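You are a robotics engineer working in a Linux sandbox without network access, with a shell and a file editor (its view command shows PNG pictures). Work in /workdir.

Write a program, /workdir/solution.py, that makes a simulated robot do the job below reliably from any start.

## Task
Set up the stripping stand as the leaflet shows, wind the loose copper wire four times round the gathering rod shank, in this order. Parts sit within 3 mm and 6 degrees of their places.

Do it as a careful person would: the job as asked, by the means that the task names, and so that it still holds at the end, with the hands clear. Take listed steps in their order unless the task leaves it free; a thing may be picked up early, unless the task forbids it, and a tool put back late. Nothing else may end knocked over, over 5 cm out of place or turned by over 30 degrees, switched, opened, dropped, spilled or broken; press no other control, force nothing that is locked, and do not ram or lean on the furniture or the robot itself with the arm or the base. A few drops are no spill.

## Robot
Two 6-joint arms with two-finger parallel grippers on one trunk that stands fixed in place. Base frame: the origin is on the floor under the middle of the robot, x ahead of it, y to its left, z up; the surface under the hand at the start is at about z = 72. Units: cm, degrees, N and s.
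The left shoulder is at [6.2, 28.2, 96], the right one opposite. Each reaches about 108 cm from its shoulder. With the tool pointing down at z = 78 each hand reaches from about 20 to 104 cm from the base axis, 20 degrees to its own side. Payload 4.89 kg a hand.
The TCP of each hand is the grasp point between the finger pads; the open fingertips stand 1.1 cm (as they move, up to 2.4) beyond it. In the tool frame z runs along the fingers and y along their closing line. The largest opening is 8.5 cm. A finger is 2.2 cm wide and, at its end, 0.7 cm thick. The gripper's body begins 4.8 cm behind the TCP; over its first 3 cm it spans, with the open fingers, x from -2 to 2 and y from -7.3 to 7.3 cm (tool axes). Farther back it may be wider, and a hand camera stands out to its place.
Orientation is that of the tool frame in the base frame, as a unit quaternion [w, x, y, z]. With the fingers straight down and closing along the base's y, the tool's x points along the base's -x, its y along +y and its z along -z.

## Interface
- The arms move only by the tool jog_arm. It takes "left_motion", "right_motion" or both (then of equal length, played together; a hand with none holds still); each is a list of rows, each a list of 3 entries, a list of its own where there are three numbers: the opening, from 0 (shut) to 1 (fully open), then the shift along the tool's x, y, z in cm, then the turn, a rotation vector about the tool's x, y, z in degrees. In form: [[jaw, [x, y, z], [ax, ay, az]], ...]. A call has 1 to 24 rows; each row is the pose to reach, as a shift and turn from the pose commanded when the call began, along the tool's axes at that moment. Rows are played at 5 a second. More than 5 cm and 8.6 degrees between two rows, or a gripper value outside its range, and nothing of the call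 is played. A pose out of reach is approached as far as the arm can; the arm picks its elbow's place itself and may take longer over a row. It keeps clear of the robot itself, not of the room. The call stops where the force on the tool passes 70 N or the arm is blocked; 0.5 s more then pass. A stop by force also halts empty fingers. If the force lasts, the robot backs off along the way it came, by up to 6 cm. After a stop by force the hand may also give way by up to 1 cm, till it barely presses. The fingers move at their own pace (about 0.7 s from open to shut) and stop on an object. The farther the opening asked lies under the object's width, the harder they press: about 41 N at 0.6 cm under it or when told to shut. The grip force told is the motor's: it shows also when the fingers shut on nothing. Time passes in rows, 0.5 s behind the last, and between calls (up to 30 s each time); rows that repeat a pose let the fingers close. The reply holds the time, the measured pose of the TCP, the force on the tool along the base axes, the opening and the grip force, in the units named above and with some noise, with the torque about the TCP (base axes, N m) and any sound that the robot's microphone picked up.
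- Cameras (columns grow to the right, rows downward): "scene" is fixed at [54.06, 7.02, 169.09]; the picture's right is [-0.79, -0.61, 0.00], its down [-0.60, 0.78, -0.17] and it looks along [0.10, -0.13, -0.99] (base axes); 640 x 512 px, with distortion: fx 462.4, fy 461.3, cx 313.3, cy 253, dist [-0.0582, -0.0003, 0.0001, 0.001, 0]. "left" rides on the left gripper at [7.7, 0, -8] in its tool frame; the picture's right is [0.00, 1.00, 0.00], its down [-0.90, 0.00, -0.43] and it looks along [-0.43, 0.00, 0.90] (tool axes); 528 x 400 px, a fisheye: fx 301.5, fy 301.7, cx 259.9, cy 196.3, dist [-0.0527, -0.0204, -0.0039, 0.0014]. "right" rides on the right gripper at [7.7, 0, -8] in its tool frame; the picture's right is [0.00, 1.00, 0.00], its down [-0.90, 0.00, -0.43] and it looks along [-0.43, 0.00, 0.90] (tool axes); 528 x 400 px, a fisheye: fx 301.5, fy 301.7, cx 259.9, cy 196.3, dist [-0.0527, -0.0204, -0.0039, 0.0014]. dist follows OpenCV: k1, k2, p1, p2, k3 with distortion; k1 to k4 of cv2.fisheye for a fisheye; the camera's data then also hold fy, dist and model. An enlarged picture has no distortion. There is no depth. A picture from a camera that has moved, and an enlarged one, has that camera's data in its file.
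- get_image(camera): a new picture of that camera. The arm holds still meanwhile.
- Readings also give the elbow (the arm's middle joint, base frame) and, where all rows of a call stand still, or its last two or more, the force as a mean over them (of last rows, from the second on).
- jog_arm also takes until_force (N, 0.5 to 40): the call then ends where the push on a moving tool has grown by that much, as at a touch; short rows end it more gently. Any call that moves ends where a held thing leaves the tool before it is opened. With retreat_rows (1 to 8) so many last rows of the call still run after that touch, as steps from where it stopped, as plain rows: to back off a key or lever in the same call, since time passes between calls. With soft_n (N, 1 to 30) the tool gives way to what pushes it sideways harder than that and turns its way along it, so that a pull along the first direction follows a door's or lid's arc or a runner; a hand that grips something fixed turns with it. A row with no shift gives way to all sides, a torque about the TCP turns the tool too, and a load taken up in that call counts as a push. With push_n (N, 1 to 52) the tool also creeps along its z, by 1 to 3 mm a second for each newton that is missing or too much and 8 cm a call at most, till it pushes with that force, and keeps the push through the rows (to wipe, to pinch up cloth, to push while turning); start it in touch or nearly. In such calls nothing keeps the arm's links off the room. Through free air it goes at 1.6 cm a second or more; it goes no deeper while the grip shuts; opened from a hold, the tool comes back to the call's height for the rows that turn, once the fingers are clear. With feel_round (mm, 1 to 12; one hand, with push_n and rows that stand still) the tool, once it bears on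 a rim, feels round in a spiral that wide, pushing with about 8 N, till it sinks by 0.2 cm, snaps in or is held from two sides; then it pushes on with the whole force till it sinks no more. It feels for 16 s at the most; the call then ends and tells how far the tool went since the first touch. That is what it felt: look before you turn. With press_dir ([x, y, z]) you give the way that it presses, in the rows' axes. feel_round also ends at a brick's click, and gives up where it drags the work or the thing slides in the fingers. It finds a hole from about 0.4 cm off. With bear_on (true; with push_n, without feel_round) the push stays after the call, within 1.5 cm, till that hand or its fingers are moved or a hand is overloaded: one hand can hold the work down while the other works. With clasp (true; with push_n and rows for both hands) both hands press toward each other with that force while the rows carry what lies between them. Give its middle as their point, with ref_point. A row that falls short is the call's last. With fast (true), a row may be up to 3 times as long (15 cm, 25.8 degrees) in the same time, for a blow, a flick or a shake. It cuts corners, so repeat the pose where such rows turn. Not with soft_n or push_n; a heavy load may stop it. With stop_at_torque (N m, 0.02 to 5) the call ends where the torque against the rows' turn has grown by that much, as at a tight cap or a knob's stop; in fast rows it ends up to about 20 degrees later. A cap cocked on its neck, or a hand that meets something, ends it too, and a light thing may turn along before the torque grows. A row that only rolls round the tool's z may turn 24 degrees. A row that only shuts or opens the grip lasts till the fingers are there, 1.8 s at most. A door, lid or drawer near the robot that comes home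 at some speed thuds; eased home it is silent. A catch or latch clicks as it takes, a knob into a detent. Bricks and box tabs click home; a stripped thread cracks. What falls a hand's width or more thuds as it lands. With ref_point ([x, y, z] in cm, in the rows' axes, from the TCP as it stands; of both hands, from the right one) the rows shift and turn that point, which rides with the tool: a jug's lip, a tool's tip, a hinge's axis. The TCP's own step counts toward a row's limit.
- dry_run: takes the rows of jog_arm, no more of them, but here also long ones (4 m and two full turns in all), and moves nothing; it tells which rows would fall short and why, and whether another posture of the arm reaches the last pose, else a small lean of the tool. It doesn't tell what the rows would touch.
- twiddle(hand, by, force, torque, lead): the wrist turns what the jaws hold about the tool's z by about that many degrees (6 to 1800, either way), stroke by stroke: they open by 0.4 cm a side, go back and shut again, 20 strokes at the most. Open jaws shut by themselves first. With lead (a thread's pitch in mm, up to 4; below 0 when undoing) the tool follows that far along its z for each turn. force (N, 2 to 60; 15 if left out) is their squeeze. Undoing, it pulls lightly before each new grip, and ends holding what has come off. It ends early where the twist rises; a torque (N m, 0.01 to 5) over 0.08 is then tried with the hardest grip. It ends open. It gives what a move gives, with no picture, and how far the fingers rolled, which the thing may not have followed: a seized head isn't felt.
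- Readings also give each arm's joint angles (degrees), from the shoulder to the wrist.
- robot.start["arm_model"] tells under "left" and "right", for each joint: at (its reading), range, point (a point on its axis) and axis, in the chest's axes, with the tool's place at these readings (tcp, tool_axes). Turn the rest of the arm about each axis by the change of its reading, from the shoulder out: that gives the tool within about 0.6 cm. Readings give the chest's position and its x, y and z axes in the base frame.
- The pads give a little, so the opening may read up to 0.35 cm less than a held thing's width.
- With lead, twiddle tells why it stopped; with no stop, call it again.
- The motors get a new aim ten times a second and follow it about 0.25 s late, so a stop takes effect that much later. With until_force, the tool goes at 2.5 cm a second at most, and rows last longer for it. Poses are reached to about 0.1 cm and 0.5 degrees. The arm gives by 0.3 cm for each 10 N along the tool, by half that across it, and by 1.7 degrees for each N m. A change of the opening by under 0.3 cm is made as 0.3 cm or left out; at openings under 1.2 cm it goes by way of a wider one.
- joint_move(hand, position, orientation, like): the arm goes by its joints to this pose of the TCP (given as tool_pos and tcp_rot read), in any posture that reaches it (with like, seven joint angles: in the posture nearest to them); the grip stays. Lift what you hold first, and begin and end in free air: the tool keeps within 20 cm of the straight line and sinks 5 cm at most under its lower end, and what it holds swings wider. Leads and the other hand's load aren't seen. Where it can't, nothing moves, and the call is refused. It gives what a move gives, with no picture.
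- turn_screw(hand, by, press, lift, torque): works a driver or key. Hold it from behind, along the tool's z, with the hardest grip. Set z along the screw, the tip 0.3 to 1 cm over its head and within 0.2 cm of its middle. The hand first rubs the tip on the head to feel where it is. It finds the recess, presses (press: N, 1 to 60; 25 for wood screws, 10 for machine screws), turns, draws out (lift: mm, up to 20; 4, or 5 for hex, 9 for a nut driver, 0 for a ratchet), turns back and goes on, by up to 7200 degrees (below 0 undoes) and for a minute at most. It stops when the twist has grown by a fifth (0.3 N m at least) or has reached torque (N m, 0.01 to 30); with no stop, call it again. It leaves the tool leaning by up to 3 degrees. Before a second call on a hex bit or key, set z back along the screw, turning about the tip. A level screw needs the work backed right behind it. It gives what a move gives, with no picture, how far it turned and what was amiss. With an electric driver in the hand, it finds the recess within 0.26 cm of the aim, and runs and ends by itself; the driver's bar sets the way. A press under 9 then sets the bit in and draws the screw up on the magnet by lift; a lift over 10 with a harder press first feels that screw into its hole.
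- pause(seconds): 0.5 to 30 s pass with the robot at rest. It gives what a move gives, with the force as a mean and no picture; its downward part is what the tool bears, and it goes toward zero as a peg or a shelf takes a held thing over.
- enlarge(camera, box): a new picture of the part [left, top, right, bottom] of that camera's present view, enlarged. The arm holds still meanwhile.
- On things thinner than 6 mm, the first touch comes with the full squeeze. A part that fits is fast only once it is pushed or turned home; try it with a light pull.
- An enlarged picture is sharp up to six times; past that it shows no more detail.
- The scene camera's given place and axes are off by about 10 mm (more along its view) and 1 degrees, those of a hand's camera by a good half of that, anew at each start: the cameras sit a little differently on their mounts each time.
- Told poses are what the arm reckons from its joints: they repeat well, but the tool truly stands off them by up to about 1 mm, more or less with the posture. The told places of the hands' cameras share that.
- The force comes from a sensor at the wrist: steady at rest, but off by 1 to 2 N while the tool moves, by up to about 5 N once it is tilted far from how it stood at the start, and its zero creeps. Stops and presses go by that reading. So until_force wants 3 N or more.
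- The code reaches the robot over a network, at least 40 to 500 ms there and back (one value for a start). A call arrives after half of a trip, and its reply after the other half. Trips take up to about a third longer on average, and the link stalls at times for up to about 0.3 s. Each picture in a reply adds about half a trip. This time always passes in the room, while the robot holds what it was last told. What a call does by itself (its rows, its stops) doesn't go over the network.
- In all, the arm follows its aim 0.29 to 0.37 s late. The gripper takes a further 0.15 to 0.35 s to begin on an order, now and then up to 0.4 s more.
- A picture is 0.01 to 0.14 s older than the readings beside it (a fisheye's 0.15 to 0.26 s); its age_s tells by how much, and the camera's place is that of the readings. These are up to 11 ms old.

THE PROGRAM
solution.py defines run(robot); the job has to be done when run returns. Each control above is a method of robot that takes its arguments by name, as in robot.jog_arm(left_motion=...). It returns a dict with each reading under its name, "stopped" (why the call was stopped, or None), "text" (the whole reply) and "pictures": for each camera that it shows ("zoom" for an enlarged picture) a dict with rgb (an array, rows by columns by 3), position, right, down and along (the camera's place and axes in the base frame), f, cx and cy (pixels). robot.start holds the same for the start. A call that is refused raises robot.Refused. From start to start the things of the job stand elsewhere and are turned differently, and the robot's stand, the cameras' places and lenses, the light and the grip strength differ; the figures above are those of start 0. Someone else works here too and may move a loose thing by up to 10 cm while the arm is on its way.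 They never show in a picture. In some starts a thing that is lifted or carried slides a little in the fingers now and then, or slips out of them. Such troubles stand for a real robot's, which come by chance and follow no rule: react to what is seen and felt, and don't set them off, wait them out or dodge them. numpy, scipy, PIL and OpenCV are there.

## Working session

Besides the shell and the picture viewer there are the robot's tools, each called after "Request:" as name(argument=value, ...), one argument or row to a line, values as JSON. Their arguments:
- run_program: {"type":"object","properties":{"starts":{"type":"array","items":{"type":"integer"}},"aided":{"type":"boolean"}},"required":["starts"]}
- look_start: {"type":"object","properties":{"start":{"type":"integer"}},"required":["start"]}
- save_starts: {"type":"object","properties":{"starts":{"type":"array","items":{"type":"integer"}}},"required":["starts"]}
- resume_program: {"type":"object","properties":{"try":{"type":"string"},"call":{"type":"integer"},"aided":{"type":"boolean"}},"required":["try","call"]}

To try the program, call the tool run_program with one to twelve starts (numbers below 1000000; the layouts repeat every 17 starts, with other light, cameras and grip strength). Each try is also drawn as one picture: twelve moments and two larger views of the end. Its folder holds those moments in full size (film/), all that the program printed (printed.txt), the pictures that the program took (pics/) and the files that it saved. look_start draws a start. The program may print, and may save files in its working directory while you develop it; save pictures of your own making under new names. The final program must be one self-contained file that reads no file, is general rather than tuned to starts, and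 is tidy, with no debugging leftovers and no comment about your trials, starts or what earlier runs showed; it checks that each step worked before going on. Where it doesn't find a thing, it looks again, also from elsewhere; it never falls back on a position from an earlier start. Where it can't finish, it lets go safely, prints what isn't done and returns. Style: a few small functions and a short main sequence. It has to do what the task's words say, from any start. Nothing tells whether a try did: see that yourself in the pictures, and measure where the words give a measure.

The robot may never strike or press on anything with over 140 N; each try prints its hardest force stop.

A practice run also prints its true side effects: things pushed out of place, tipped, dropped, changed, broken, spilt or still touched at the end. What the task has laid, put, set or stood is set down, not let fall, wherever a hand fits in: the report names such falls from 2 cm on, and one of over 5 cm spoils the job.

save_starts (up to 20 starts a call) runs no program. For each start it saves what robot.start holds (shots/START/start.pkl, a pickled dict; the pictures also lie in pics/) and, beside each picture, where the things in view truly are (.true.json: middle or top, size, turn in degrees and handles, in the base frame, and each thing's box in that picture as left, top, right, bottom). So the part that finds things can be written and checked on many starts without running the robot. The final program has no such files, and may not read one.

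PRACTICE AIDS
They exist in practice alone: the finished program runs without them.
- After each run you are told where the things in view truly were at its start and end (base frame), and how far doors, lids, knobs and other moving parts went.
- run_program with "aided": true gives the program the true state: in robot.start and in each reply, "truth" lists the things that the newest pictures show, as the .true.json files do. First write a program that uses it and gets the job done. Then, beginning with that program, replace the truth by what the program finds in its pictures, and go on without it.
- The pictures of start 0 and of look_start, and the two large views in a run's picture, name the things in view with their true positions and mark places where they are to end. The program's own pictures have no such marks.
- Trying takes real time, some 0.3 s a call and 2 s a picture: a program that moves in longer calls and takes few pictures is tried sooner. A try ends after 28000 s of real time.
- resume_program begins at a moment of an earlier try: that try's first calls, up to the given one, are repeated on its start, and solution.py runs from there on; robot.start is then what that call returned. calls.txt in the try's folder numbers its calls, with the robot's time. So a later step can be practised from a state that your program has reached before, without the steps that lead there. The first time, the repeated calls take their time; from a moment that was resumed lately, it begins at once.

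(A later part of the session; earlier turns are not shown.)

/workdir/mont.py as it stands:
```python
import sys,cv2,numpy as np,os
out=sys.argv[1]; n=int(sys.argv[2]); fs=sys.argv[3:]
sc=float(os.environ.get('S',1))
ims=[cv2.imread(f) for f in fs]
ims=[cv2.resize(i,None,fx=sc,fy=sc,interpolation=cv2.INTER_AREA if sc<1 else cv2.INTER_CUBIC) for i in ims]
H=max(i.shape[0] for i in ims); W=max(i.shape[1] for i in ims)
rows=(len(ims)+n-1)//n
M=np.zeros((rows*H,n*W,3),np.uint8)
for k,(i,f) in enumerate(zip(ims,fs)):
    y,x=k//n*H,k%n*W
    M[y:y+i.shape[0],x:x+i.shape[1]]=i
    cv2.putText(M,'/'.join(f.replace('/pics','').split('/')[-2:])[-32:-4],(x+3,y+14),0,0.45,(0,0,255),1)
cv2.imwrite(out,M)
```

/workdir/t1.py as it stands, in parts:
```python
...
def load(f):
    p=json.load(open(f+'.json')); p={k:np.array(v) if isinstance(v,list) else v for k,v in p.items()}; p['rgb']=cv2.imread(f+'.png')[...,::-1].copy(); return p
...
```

Request:
run_program(
  starts=[26,27,28,63,30,31,32,33],
)

```text
start 26: the program crashed; ended at 0 s after 0 calls; force stops 0; side effects: none; picture: runs/013_start26/film.png
truly, at the start (base frame, cm): stand fork middle [79.1, -27.7, 77.2], turned -121.0 degrees; stand fork middle [76.5, -31.9, 77.2], turned -121.0 degrees; gathering rod middle [87.9, 21.2, 80.5], turned -105.0 degrees; scorched armature middle [75.3, 10.4, 73.8], turned -158.0 degrees; loose copper wire middle [75.2, 12.4, 73.4]; gathering rod shank top [87.9, 21.2, 80.5], turned -99.0 degrees; slotted block middle [77.8, -29.8, 73.1], turned -121.0 degrees; rod block middle [87.9, 21.2, 73.4], turned -105.0 degrees
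truly, at the end (base frame, cm): stand fork middle [79.1, -27.7, 77.2], turned -121.0 degrees; stand fork middle [76.5, -31.9, 77.2], turned -121.0 degrees; gathering rod middle [87.9, 21.2, 80.5], turned -105.0 degrees; scorched armature middle [75.3, 10.4, 73.8], turned -158.0 degrees; loose copper wire middle [75.2, 12.4, 73.4]; gathering rod shank top [87.9, 21.2, 80.5], turned -99.0 degrees; slotted block middle [77.8, -29.8, 73.1], turned -121.0 degrees; rod block middle [87.9, 21.2, 73.4], turned -105.0 degrees
Traceback (most recent call last):
  File "solution.py", line 168, in run
    tr = {t['name']: t for t in robot.start['truth']}
                                ~~~~~~~~~~~^^^^^^^^^
KeyError: 'truth'

start 27: the program crashed; ended at 0 s after 0 calls; force stops 0; side effects: none; picture: runs/013_start27/film.png
truly, at the start (base frame, cm): stand fork middle [75.4, -25.8, 77.2], turned -126.0 degrees; stand fork middle [72.4, -29.8, 77.2], turned -126.0 degrees; gathering rod middle [78.2, 12.6, 80.5], turned -81.0 degrees; scorched armature middle [61.4, 16.4, 73.8], turned 170.0 degrees; loose copper wire middle [62.4, 18.1, 73.4]; gathering rod shank top [78.2, 12.6, 80.5], turned 0.0 degrees; slotted block middle [73.9, -27.8, 73.1], turned -126.0 degrees; rod block middle [78.2, 12.6, 73.4], turned -81.0 degrees
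truly, at the end (base frame, cm): stand fork middle [75.4, -25.8, 77.2], turned -126.0 degrees; stand fork middle [72.4, -29.8, 77.2], turned -126.0 degrees; gathering rod middle [78.2, 12.6, 80.5], turned -81.0 degrees; scorched armature middle [61.4, 16.4, 73.8], turned 170.0 degrees; loose copper wire middle [62.4, 18.1, 73.4]; gathering rod shank top [78.2, 12.6, 80.5], turned 0.0 degrees; slotted block middle [73.9, -27.8, 73.1], turned -126.0 degrees; rod block middle [78.2, 12.6, 73.4], turned -81.0 degrees
Traceback (most recent call last):
  File "solution.py", line 168, in run
    tr = {t['name']: t for t in robot.start['truth']}
                                ~~~~~~~~~~~^^^^^^^^^
KeyError: 'truth'

start 28: the program crashed; ended at 0 s after 0 calls; force stops 0; side effects: none; picture: runs/013_start28/film.png
truly, at the start (base frame, cm): stand fork middle [75.4, -22.7, 77.2], turned -101.0 degrees; stand fork middle [74.5, -27.6, 77.2], turned -101.0 degrees; gathering rod middle [95.1, 20.4, 80.5], turned -88.0 degrees; scorched armature middle [74.5, 11.9, 73.8], turned 48.0 degrees; loose copper wire middle [72.4, 10.3, 73.6]; gathering rod shank top [95.1, 20.4, 80.5], turned -88.0 degrees; slotted block middle [75.0, -25.2, 73.1], turned -101.0 degrees; rod block middle [95.1, 20.4, 73.4], turned -88.0 degrees
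truly, at the end (base frame, cm): stand fork middle [75.4, -22.7, 77.2], turned -101.0 degrees; stand fork middle [74.5, -27.6, 77.2], turned -101.0 degrees; gathering rod middle [95.1, 20.4, 80.5], turned -88.0 degrees; scorched armature middle [74.5, 11.9, 73.8], turned 48.0 degrees; loose copper wire middle [72.4, 10.3, 73.6]; gathering rod shank top [95.1, 20.4, 80.5], turned -88.0 degrees; slotted block middle [75.0, -25.2, 73.1], turned -101.0 degrees; rod block middle [95.1, 20.4, 73.4], turned -88.0 degrees
Traceback (most recent call last):
  File "solution.py", line 168, in run
    tr = {t['name']: t for t in robot.start['truth']}
                                ~~~~~~~~~~~^^^^^^^^^
KeyError: 'truth'

start 63: the program crashed; ended at 0 s after 0 calls; force stops 0; side effects: none; picture: runs/013_start63/film.png
truly, at the start (base frame, cm): stand fork middle [62.1, -16.3, 77.2], turned -83.0 degrees; stand fork middle [62.7, -21.3, 77.2], turned -83.0 degrees; gathering rod middle [83.0, 23.7, 80.5], turned -79.0 degrees; scorched armature middle [72.3, 26.0, 73.8], turned -88.0 degrees; loose copper wire middle [70.3, 26.6, 73.4]; gathering rod shank top [83.0, 23.7, 80.5], turned -86.0 degrees; slotted block middle [62.4, -18.8, 73.1], turned -83.0 degrees; rod block middle [83.0, 23.7, 73.4], turned -79.0 degrees
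truly, at the end (base frame, cm): stand fork middle [62.1, -16.3, 77.2], turned -83.0 degrees; stand fork middle [62.7, -21.3, 77.2], turned -83.0 degrees; gathering rod middle [83.0, 23.7, 80.5], turned -79.0 degrees; scorched armature middle [72.3, 26.0, 73.8], turned -88.0 degrees; loose copper wire middle [70.3, 26.6, 73.4]; gathering rod shank top [83.0, 23.7, 80.5], turned -86.0 degrees; slotted block middle [62.4, -18.8, 73.1], turned -83.0 degrees; rod block middle [83.0, 23.7, 73.4], turned -79.0 degrees
Traceback (most recent call last):
  File "solution.py", line 168, in run
    tr = {t['name']: t for t in robot.start['truth']}
                                ~~~~~~~~~~~^^^^^^^^^
KeyError: 'truth'

start 30: the program crashed; ended at 0 s after 0 calls; force stops 0; side effects: none; picture: runs/013_start30/film.png
truly, at the start (base frame, cm): stand fork middle [61.7, -25.0, 77.2], turned -104.0 degrees; stand fork middle [60.5, -29.9, 77.2], turned -104.0 degrees; gathering rod middle [85.3, 9.8, 80.5], turned -81.0 degrees; scorched armature middle [67.7, 21.2, 73.8], turned -77.0 degrees; loose copper wire middle [65.7, 21.4, 73.4]; gathering rod shank top [85.3, 9.8, 80.5], turned -86.0 degrees; slotted block middle [61.1, -27.5, 73.1], turned -104.0 degrees; rod block middle [85.3, 9.8, 73.4], turned -81.0 degrees
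truly, at the end (base frame, cm): stand fork middle [61.7, -25.0, 77.2], turned -104.0 degrees; stand fork middle [60.5, -29.9, 77.2], turned -104.0 degrees; gathering rod middle [85.3, 9.8, 80.5], turned -81.0 degrees; scorched armature middle [67.7, 21.2, 73.8], turned -77.0 degrees; loose copper wire middle [65.7, 21.4, 73.4]; gathering rod shank top [85.3, 9.8, 80.5], turned -86.0 degrees; slotted block middle [61.1, -27.5, 73.1], turned -104.0 degrees; rod block middle [85.3, 9.8, 73.4], turned -81.0 degrees
Traceback (most recent call last):
  File "solution.py", line 168, in run
    tr = {t['name']: t for t in robot.start['truth']}
                                ~~~~~~~~~~~^^^^^^^^^
KeyError: 'truth'

start 31: the program crashed; ended at 0 s after 0 calls; force stops 0; side effects: none; picture: runs/013_start31/film.png
truly, at the start (base frame, cm): stand fork middle [74.7, -28.2, 77.2], turned -63.0 degrees; stand fork middle [77.0, -32.6, 77.2], turned -63.0 degrees; gathering rod middle [90.8, 8.7, 80.5], turned -129.0 degrees; scorched armature middle [64.5, 12.1, 73.8], turned -115.0 degrees; loose copper wire middle [63.1, 13.5, 73.4]; gathering rod shank top [90.8, 8.7, 80.5], turned -135.0 degrees; slotted block middle [75.9, -30.4, 73.1], turned -63.0 degrees; rod block middle [90.8, 8.7, 73.4], turned -129.0 degrees
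truly, at the end (base frame, cm): stand fork middle [74.7, -28.2, 77.2], turned -63.0 degrees; stand fork middle [77.0, -32.6, 77.2], turned -63.0 degrees; gathering rod middle [90.8, 8.7, 80.5], turned -129.0 degrees; scorched armature middle [64.5, 12.1, 73.8], turned -115.0 degrees; loose copper wire middle [63.1, 13.5, 73.4]; gathering rod shank top [90.8, 8.7, 80.5], turned -135.0 degrees; slotted block middle [75.9, -30.4, 73.1], turned -63.0 degrees; rod block middle [90.8, 8.7, 73.4], turned -129.0 degrees
Traceback (most recent call last):
  File "solution.py", line 168, in run
    tr = {t['name']: t for t in robot.start['truth']}
                                ~~~~~~~~~~~^^^^^^^^^
KeyError: 'truth'

start 32: the program crashed; ended at 0 s after 0 calls; force stops 0; side effects: none; picture: runs/013_start32/film.png
truly, at the start (base frame, cm): stand fork middle [76.1, -17.4, 77.2], turned -117.0 degrees; stand fork middle [73.8, -21.8, 77.2], turned -117.0 degrees; gathering rod middle [84.0, 23.2, 80.5], turned -95.0 degrees; scorched armature middle [75.8, 21.8, 73.8], turned -85.0 degrees; loose copper wire middle [73.9, 22.3, 73.4]; gathering rod shank top [84.0, 23.2, 80.5], turned 180.0 degrees; slotted block middle [75.0, -19.6, 73.1], turned -117.0 degrees; rod block middle [84.0, 23.2, 73.4], turned -95.0 degrees
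truly, at the end (base frame, cm): stand fork middle [76.1, -17.4, 77.2], turned -117.0 degrees; stand fork middle [73.8, -21.8, 77.2], turned -117.0 degrees; gathering rod middle [84.0, 23.2, 80.5], turned -95.0 degrees; scorched armature middle [75.8, 21.8, 73.8], turned -85.0 degrees; loose copper wire middle [73.9, 22.3, 73.4]; gathering rod shank top [84.0, 23.2, 80.5], turned 180.0 degrees; slotted block middle [75.0, -19.6, 73.1], turned -117.0 degrees; rod block middle [84.0, 23.2, 73.4], turned -95.0 degrees
Traceback (most recent call last):
  File "solution.py", line 168, in run
    tr = {t['name']: t for t in robot.start['truth']}
                                ~~~~~~~~~~~^^^^^^^^^
KeyError: 'truth'

start 33: the program crashed; ended at 0 s after 0 calls; force stops 0; side effects: none; picture: runs/013_start33/film.png
truly, at the start (base frame, cm): stand fork middle [69.5, -21.4, 77.2], turned -106.0 degrees; stand fork middle [68.2, -26.3, 77.2], turned -106.0 degrees; gathering rod middle [87.2, 13.0, 80.5], turned -82.0 degrees; scorched armature middle [76.6, 19.2, 73.8], turned -87.0 degrees; loose copper wire middle [74.6, 19.8, 73.4]; gathering rod shank top [87.2, 13.0, 80.5], turned -86.0 degrees; slotted block middle [68.8, -23.8, 73.1], turned -106.0 degrees
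truly, at the end (base frame, cm): stand fork middle [69.5, -21.4, 77.2], turned -106.0 degrees; stand fork middle [68.2, -26.3, 77.2], turned -106.0 degrees; gathering rod middle [87.2, 13.0, 80.5], turned -82.0 degrees; scorched armature middle [76.6, 19.2, 73.8], turned -87.0 degrees; loose copper wire middle [74.6, 19.8, 73.4]; gathering rod shank top [87.2, 13.0, 80.5], turned -86.0 degrees; slotted block middle [68.8, -23.8, 73.1], turned -106.0 degrees
Traceback (most recent call last):
  File "solution.py", line 168, in run
    tr = {t['name']: t for t in robot.start['truth']}
                                ~~~~~~~~~~~^^^^^^^^^
KeyError: 'truth'
```

Request:
run_program(
  starts=[26,27,28,63,30,31,32,33],
  aided=true,
)

```text
start 26: the program ran to its end; ended at 8 s after 9 calls; force stops 0; side effects: none; picture: runs/014_start26/film.png
truly, at the start (base frame, cm): stand fork middle [79.1, -27.7, 77.2], turned -121.0 degrees; stand fork middle [76.5, -31.9, 77.2], turned -121.0 degrees; gathering rod middle [87.9, 21.2, 80.5], turned -105.0 degrees; scorched armature middle [75.3, 10.4, 73.8], turned -158.0 degrees; loose copper wire middle [75.2, 12.4, 73.4]; gathering rod shank top [87.9, 21.2, 80.5], turned -99.0 degrees; slotted block middle [77.8, -29.8, 73.1], turned -121.0 degrees; rod block middle [87.9, 21.2, 73.4], turned -105.0 degrees
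truly, at the end (base frame, cm): stand fork middle [79.1, -27.7, 77.2], turned -121.0 degrees; stand fork middle [76.5, -31.9, 77.2], turned -121.0 degrees; gathering rod middle [87.9, 21.2, 80.5], turned -105.0 degrees; scorched armature middle [75.3, 10.4, 73.8], turned -158.0 degrees; loose copper wire middle [75.2, 12.4, 73.4]; gathering rod shank top [87.9, 21.2, 80.5], turned -99.0 degrees

start 27: the program ran to its end; ended at 9 s after 9 calls; force stops 0; side effects: none; picture: runs/014_start27/film.png
truly, at the start (base frame, cm): stand fork middle [75.4, -25.8, 77.2], turned -126.0 degrees; stand fork middle [72.4, -29.8, 77.2], turned -126.0 degrees; gathering rod middle [78.2, 12.6, 80.5], turned -81.0 degrees; scorched armature middle [61.4, 16.4, 73.8], turned 170.0 degrees; loose copper wire middle [62.4, 18.1, 73.4]; gathering rod shank top [78.2, 12.6, 80.5], turned 0.0 degrees; slotted block middle [73.9, -27.8, 73.1], turned -126.0 degrees; rod block middle [78.2, 12.6, 73.4], turned -81.0 degrees
truly, at the end (base frame, cm): stand fork middle [75.4, -25.8, 77.2], turned -126.0 degrees; stand fork middle [72.4, -29.8, 77.2], turned -126.0 degrees; gathering rod middle [78.2, 12.6, 80.5], turned -81.0 degrees; scorched armature middle [61.4, 16.4, 73.8], turned 170.0 degrees; loose copper wire middle [62.4, 18.1, 73.4]; gathering rod shank top [78.2, 12.6, 80.5], turned 0.0 degrees; slotted block middle [73.9, -27.8, 73.1], turned -126.0 degrees

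start 28: the program ran to its end; ended at 8 s after 9 calls; force stops 0; side effects: none; picture: runs/014_start28/film.png
truly, at the start (base frame, cm): stand fork middle [75.4, -22.7, 77.2], turned -101.0 degrees; stand fork middle [74.5, -27.6, 77.2], turned -101.0 degrees; gathering rod middle [95.1, 20.4, 80.5], turned -88.0 degrees; scorched armature middle [74.5, 11.9, 73.8], turned 48.0 degrees; loose copper wire middle [72.4, 10.3, 73.6]; gathering rod shank top [95.1, 20.4, 80.5], turned -88.0 degrees; slotted block middle [75.0, -25.2, 73.1], turned -101.0 degrees; rod block middle [95.1, 20.4, 73.4], turned -88.0 degrees
truly, at the end (base frame, cm): stand fork middle [75.4, -22.7, 77.2], turned -101.0 degrees; stand fork middle [74.5, -27.6, 77.2], turned -101.0 degrees; gathering rod middle [95.1, 20.4, 80.5], turned -88.0 degrees; scorched armature middle [74.5, 11.9, 73.8], turned 48.0 degrees; loose copper wire middle [72.4, 10.3, 73.6]; gathering rod shank top [95.1, 20.4, 80.5], turned -88.0 degrees

start 63: the program ran to its end; ended at 6 s after 9 calls; force stops 0; side effects: none; picture: runs/014_start63/film.png
truly, at the start (base frame, cm): stand fork middle [62.1, -16.3, 77.2], turned -83.0 degrees; stand fork middle [62.7, -21.3, 77.2], turned -83.0 degrees; gathering rod middle [83.0, 23.7, 80.5], turned -79.0 degrees; scorched armature middle [72.3, 26.0, 73.8], turned -88.0 degrees; loose copper wire middle [70.3, 26.6, 73.4]; gathering rod shank top [83.0, 23.7, 80.5], turned -86.0 degrees; slotted block middle [62.4, -18.8, 73.1], turned -83.0 degrees; rod block middle [83.0, 23.7, 73.4], turned -79.0 degrees
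truly, at the end (base frame, cm): stand fork middle [62.1, -16.3, 77.2], turned -83.0 degrees; stand fork middle [62.7, -21.3, 77.2], turned -83.0 degrees; gathering rod middle [83.0, 23.7, 80.5], turned -79.0 degrees; scorched armature middle [72.3, 26.0, 73.8], turned -88.0 degrees; loose copper wire middle [70.3, 26.6, 73.4]; gathering rod shank top [83.0, 23.7, 80.5], turned -86.0 degrees; slotted block middle [62.4, -18.8, 73.1], turned -83.0 degrees

start 30: the program ran to its end; ended at 8 s after 9 calls; force stops 0; side effects: none; picture: runs/014_start30/film.png
truly, at the start (base frame, cm): stand fork middle [61.7, -25.0, 77.2], turned -104.0 degrees; stand fork middle [60.5, -29.9, 77.2], turned -104.0 degrees; gathering rod middle [85.3, 9.8, 80.5], turned -81.0 degrees; scorched armature middle [67.7, 21.2, 73.8], turned -77.0 degrees; loose copper wire middle [65.7, 21.4, 73.4]; gathering rod shank top [85.3, 9.8, 80.5], turned -86.0 degrees; slotted block middle [61.1, -27.5, 73.1], turned -104.0 degrees; rod block middle [85.3, 9.8, 73.4], turned -81.0 degrees
truly, at the end (base frame, cm): stand fork middle [61.7, -25.0, 77.2], turned -104.0 degrees; stand fork middle [60.5, -29.9, 77.2], turned -104.0 degrees; gathering rod middle [85.3, 9.8, 80.5], turned -81.0 degrees; scorched armature middle [67.7, 21.2, 73.8], turned -77.0 degrees; loose copper wire middle [65.7, 21.4, 73.4]; gathering rod shank top [85.3, 9.8, 80.5], turned -86.0 degrees; slotted block middle [61.1, -27.5, 73.1], turned -104.0 degrees

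start 31: the program ran to its end; ended at 6 s after 9 calls; force stops 0; side effects: none; picture: runs/014_start31/film.png
truly, at the start (base frame, cm): stand fork middle [74.7, -28.2, 77.2], turned -63.0 degrees; stand fork middle [77.0, -32.6, 77.2], turned -63.0 degrees; gathering rod middle [90.8, 8.7, 80.5], turned -129.0 degrees; scorched armature middle [64.5, 12.1, 73.8], turned -115.0 degrees; loose copper wire middle [63.1, 13.5, 73.4]; gathering rod shank top [90.8, 8.7, 80.5], turned -135.0 degrees; slotted block middle [75.9, -30.4, 73.1], turned -63.0 degrees; rod block middle [90.8, 8.7, 73.4], turned -129.0 degrees
truly, at the end (base frame, cm): stand fork middle [74.7, -28.2, 77.2], turned -63.0 degrees; stand fork middle [77.0, -32.6, 77.2], turned -63.0 degrees; gathering rod middle [90.8, 8.7, 80.5], turned -129.0 degrees; scorched armature middle [64.5, 12.1, 73.8], turned -115.0 degrees; loose copper wire middle [63.1, 13.5, 73.4]; gathering rod shank top [90.8, 8.7, 80.5], turned -135.0 degrees

start 32: the program ran to its end; ended at 8 s after 9 calls; force stops 0; side effects: none; picture: runs/014_start32/film.png
truly, at the start (base frame, cm): stand fork middle [76.1, -17.4, 77.2], turned -117.0 degrees; stand fork middle [73.8, -21.8, 77.2], turned -117.0 degrees; gathering rod middle [84.0, 23.2, 80.5], turned -95.0 degrees; scorched armature middle [75.8, 21.8, 73.8], turned -85.0 degrees; loose copper wire middle [73.9, 22.3, 73.4]; gathering rod shank top [84.0, 23.2, 80.5], turned 180.0 degrees; slotted block middle [75.0, -19.6, 73.1], turned -117.0 degrees; rod block middle [84.0, 23.2, 73.4], turned -95.0 degrees
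truly, at the end (base frame, cm): stand fork middle [76.1, -17.4, 77.2], turned -117.0 degrees; stand fork middle [73.8, -21.8, 77.2], turned -117.0 degrees; gathering rod middle [84.0, 23.2, 80.5], turned -95.0 degrees; scorched armature middle [75.8, 21.8, 73.8], turned -85.0 degrees; loose copper wire middle [73.9, 22.3, 73.4]; gathering rod shank top [84.0, 23.2, 80.5], turned 180.0 degrees

start 33: the program ran to its end; ended at 8 s after 9 calls; force stops 0; side effects: none; picture: runs/014_start33/film.png
truly, at the start (base frame, cm): stand fork middle [69.5, -21.4, 77.2], turned -106.0 degrees; stand fork middle [68.2, -26.3, 77.2], turned -106.0 degrees; gathering rod middle [87.2, 13.0, 80.5], turned -82.0 degrees; scorched armature middle [76.6, 19.2, 73.8], turned -87.0 degrees; loose copper wire middle [74.6, 19.8, 73.4]; gathering rod shank top [87.2, 13.0, 80.5], turned -86.0 degrees; slotted block middle [68.8, -23.8, 73.1], turned -106.0 degrees
truly, at the end (base frame, cm): stand fork middle [69.5, -21.4, 77.2], turned -106.0 degrees; stand fork middle [68.2, -26.3, 77.2], turned -106.0 degrees; gathering rod middle [87.2, 13.0, 80.5], turned -82.0 degrees; scorched armature middle [76.6, 19.2, 73.8], turned -87.0 degrees; loose copper wire middle [74.6, 19.8, 73.4]; gathering rod shank top [87.2, 13.0, 80.5], turned -86.0 degrees; slotted block middle [68.8, -23.8, 73.1], turned -106.0 degrees
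```

```bash
cd /workdir && D=$(ls -d runs/012_start* runs/014_start2[678] runs/014_start63 runs/014_start3*); echo $D; S=0.62 python3 mont.py tmp/m_os.png 4 $(for d in $D; do echo $d/os.png; done); S=0.6 python3 mont.py tmp/m_arm.png 5 $(for d in $D; do echo $d/arm.png; done); S=0.6 python3 mont.py tmp/m_leaf.png 5 $(for d in $D; do echo $d/leaf.png; done); S=0.6 python3 mont.py tmp/m_ol.png 5 $(for d in $D; do echo $d/oleft.png; done); S=0.6 python3 mont.py tmp/m_or.png 5 $(for d in $D; do echo $d/oright.png; done)
```

```text
runs/012_start17 runs/012_start18 runs/012_start19 runs/012_start20 runs/012_start21 runs/012_start22 runs/012_start23 runs/012_start24 runs/012_start25 runs/014_start26 runs/014_start27 runs/014_start28 runs/014_start30 runs/014_start31 runs/014_start32 runs/014_start33 runs/014_start63
```

View /workdir/tmp/m_os.png

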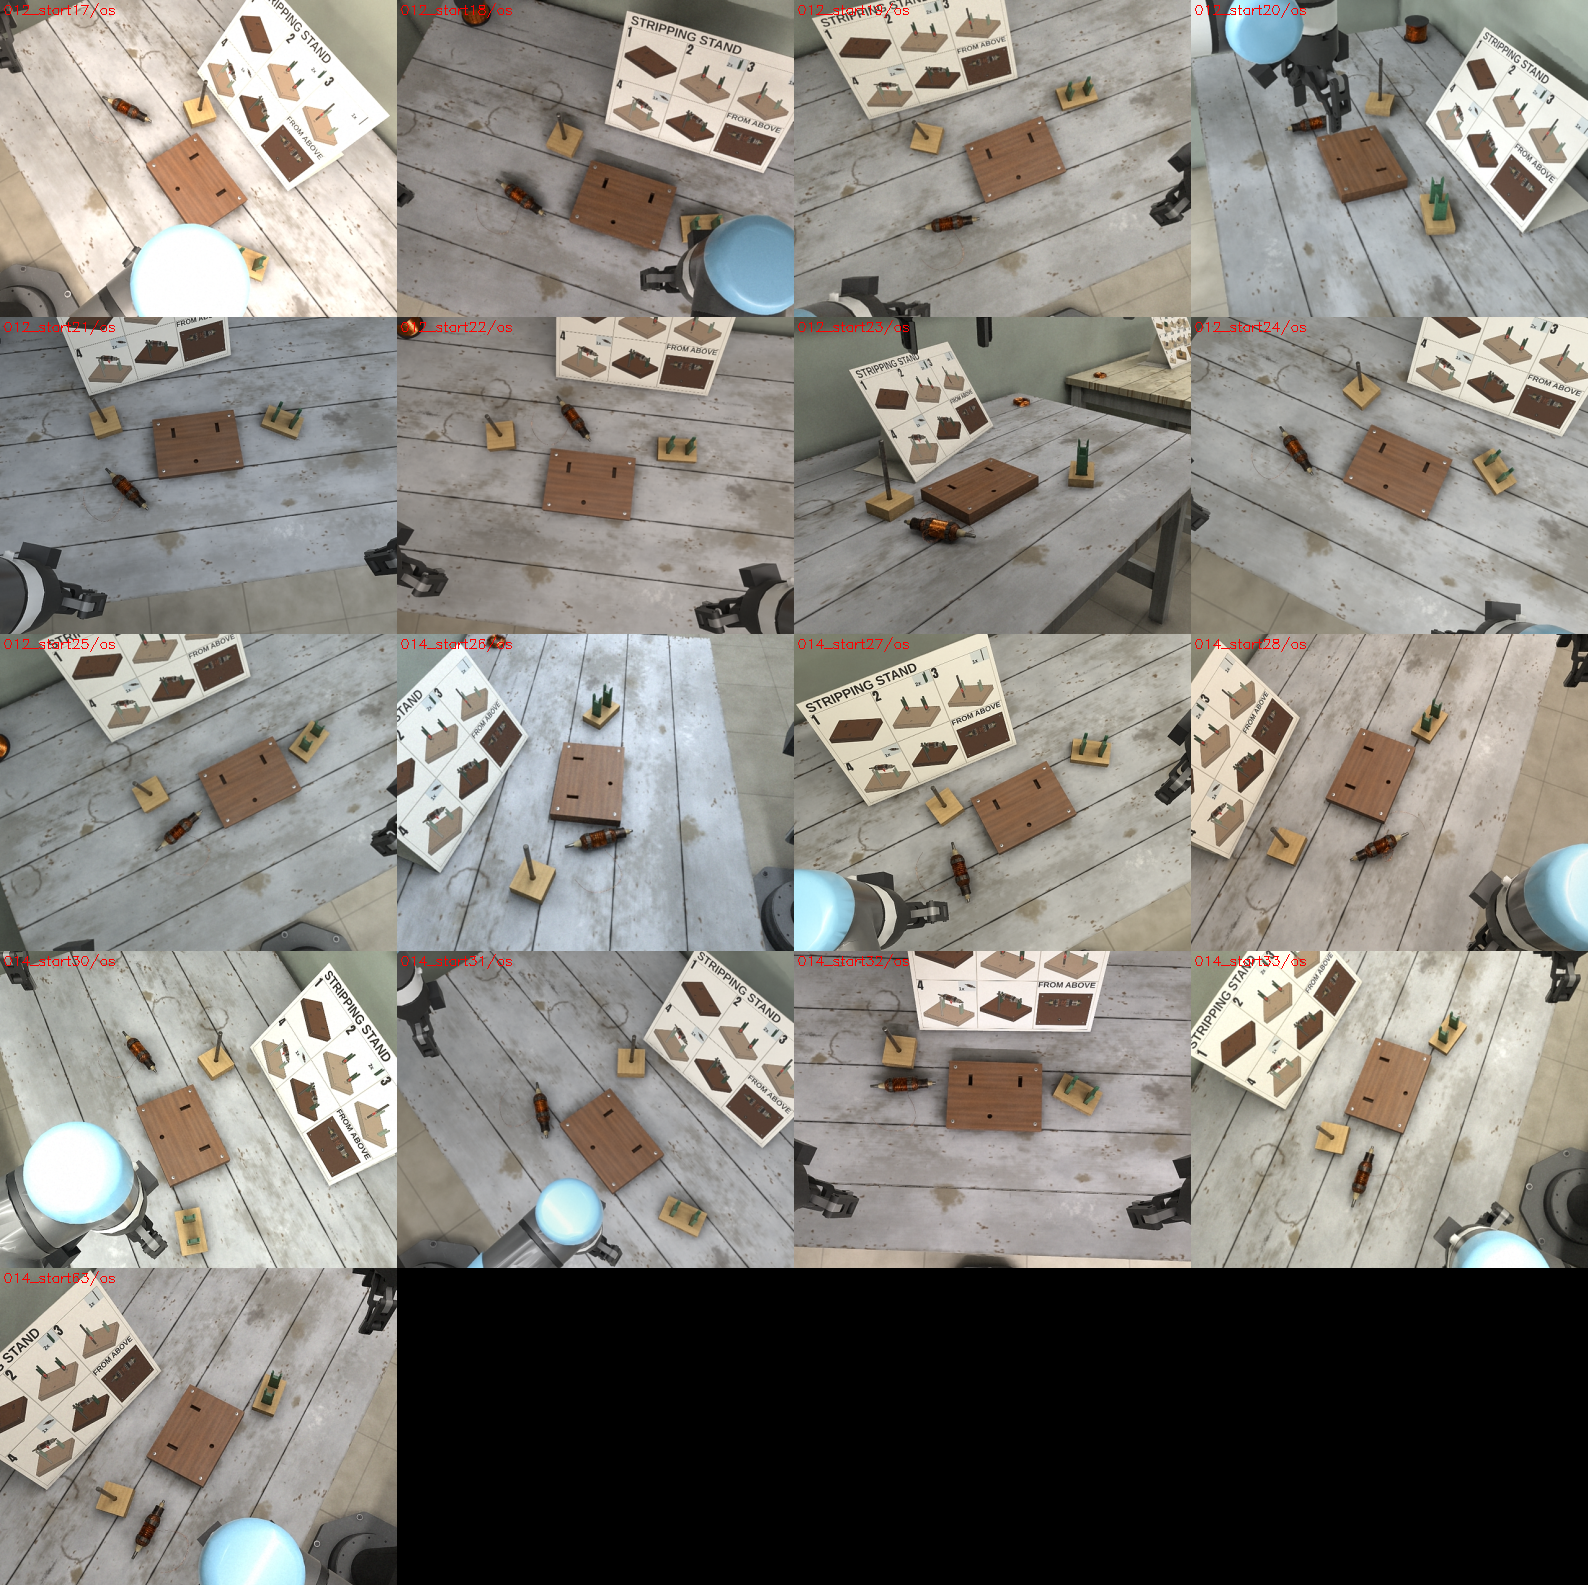

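View /workdir/tmp/m_arm.png

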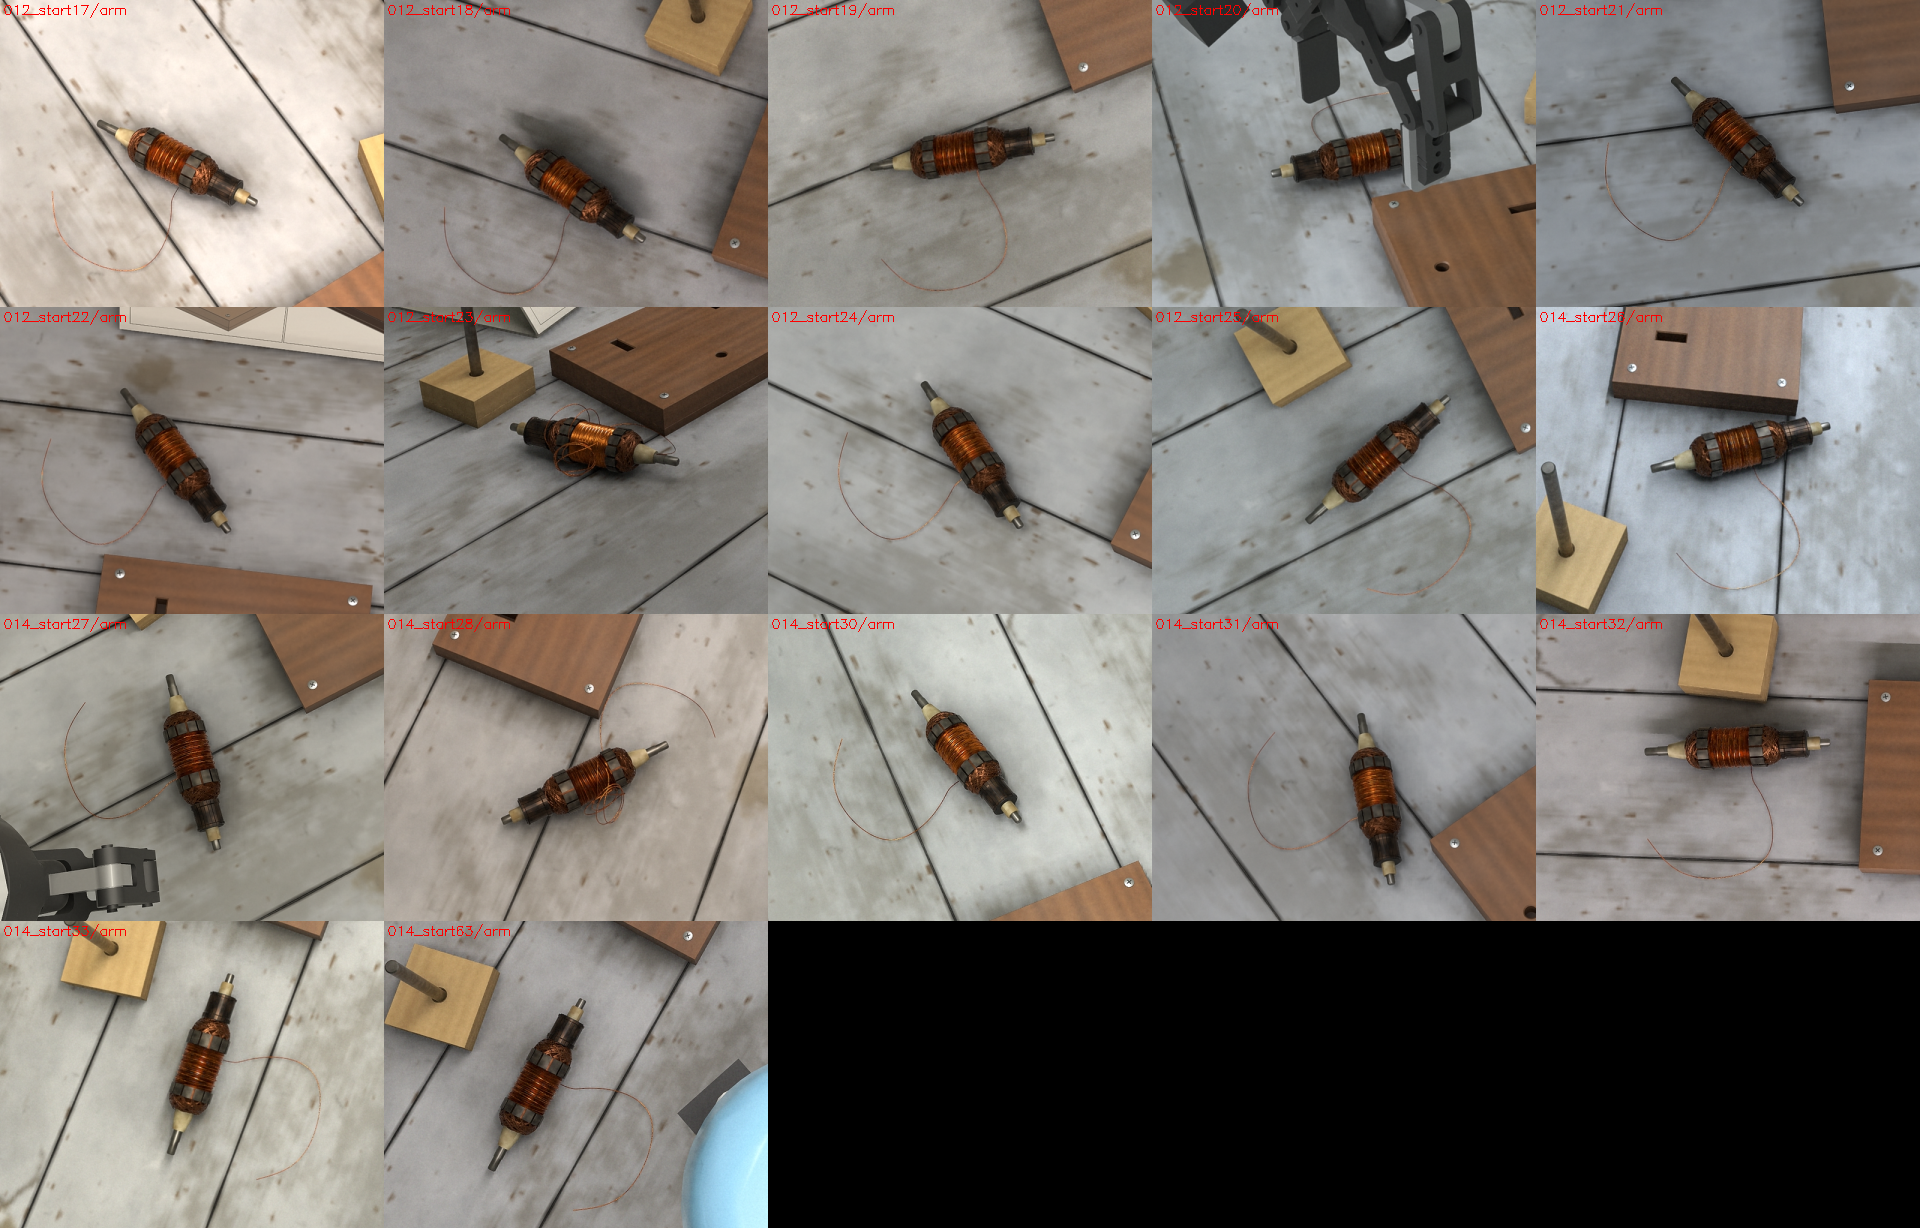

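View /workdir/tmp/m_leaf.png

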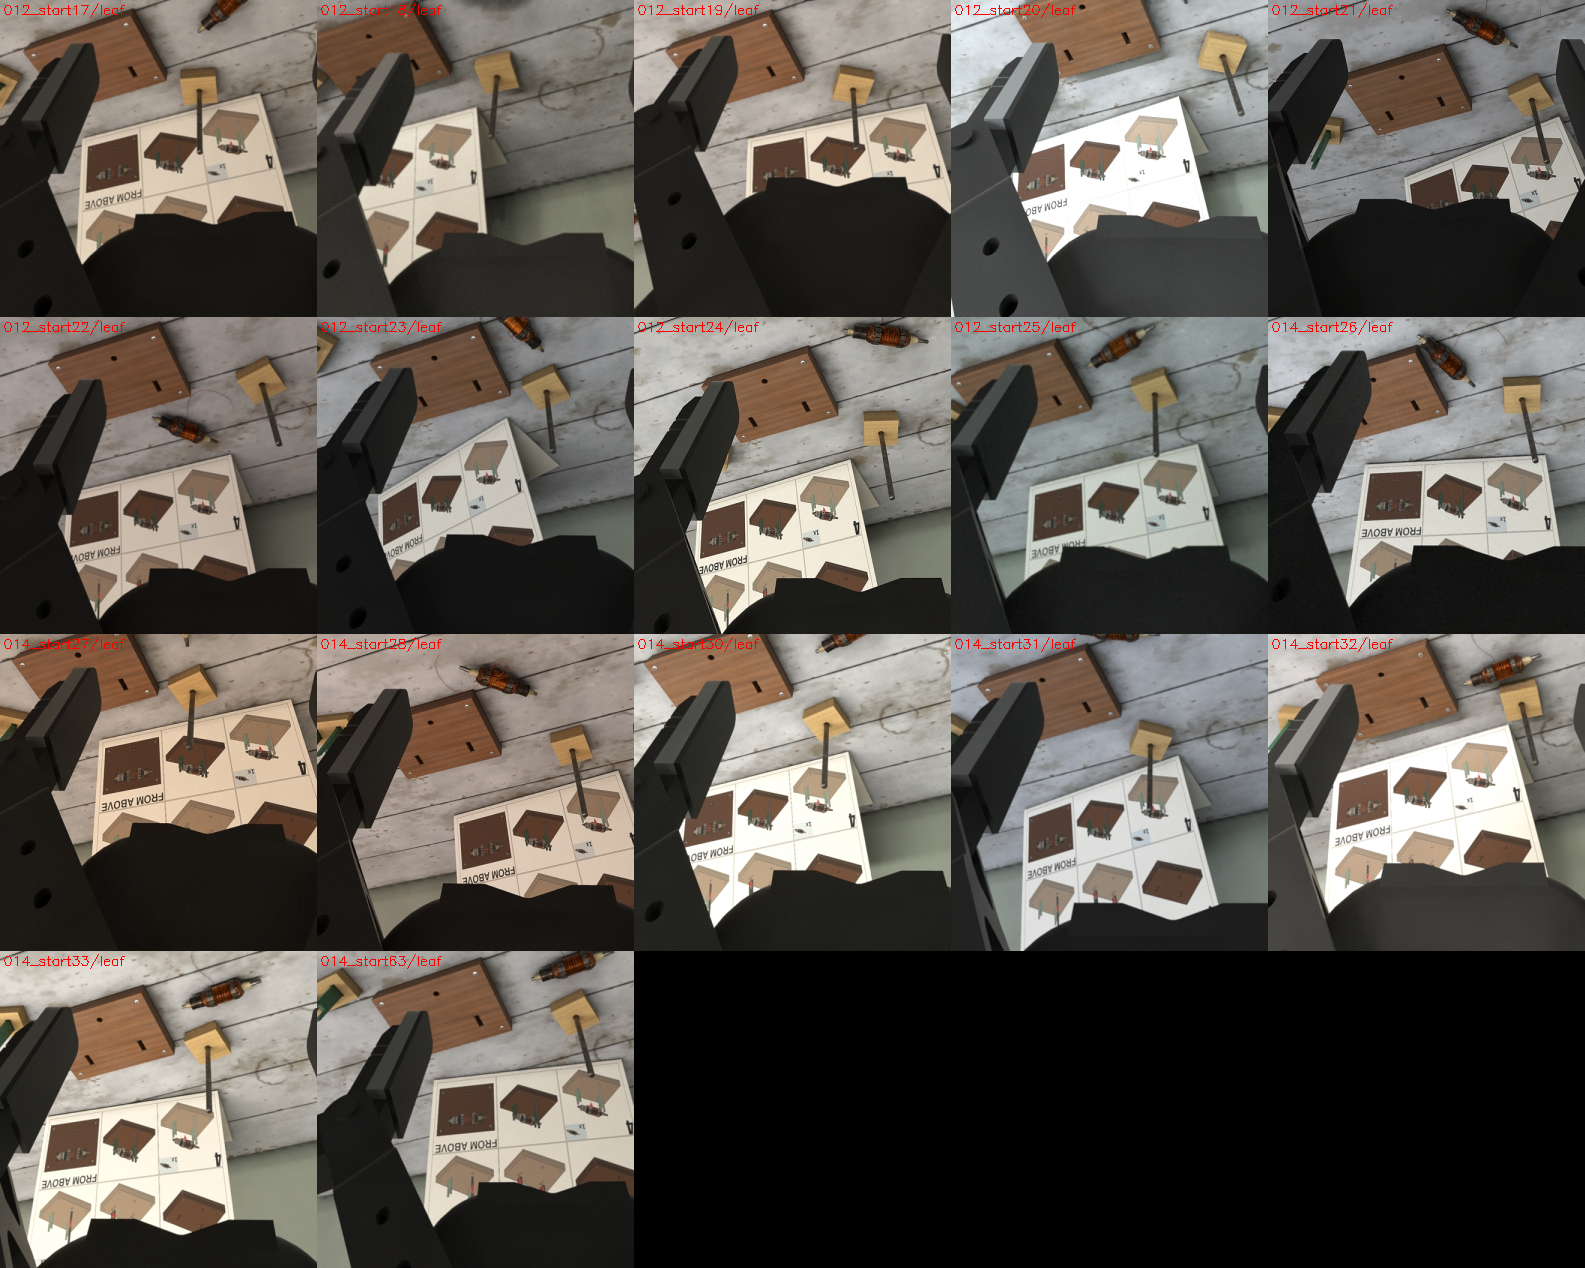

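```bash
cd /workdir && S=1.4 python3 mont.py tmp/a.png 2 runs/012_start23/arm.png runs/014_start28/arm.png runs/012_start23/oleft.png runs/014_start28/oleft.png; for s in 6 11 0; do python3 -c "
import json,glob
for f in glob.glob('shots/$s/pics/*scene*.true.json'):
    d=json.load(open(f))
    for t in (d if isinstance(d,list) else d.get('things',d)):
        if 'wire' in t['name'] or 'arma' in t['name']: print($s,t)
"; done
```

```text
6 {'name': 'scorched armature', 'centre': [67.5, 17.2, 73.8], 'size': [15.5, 3.6, 3.6], 'yaw': 21.0, 'tilt': 0, 'foot_top_z': [72.0, 75.6], 'box': [125, 361, 198, 410]}
6 {'name': 'loose copper wire', 'centre': [67.5, 17.5, 73.9], 'corners': [[70.9, 14.7, 72.0], [67.2, 21.0, 74.1], [61.2, 15.8, 74.8], [67.2, 11.0, 72.1]], 'top_z': 76.8, 'box': [136, 362, 202, 406]}
11 {'name': 'scorched armature', 'centre': [74.5, 11.9, 73.8], 'size': [15.5, 3.6, 3.6], 'yaw': 48.0, 'tilt': 0, 'foot_top_z': [72.0, 75.6], 'box': [244, 305, 321, 331]}
11 {'name': 'loose copper wire', 'centre': [72.4, 10.3, 73.6], 'corners': [[73.7, 14.3, 73.6], [71.9, 14.7, 73.8], [65.7, 4.1, 73.8], [73.1, 1.2, 72.1]], 'top_z': 76.1, 'box': [279, 276, 342, 337]}
0 {'name': 'scorched armature', 'centre': [70.3, 22.6, 73.8], 'size': [15.5, 3.6, 3.6], 'yaw': -63.0, 'tilt': 0, 'foot_top_z': [72.0, 75.6], 'box': [189, 299, 214, 376]}
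0 {'name': 'loose copper wire', 'centre': [68.3, 22.3, 73.4], 'corners': [[71.1, 24.9, 73.5], [60.3, 26.0, 73.9], [60.4, 18.6, 72.0], [66.1, 17.8, 72.1]], 'top_z': 75.5, 'box': [191, 331, 253, 382]}
```

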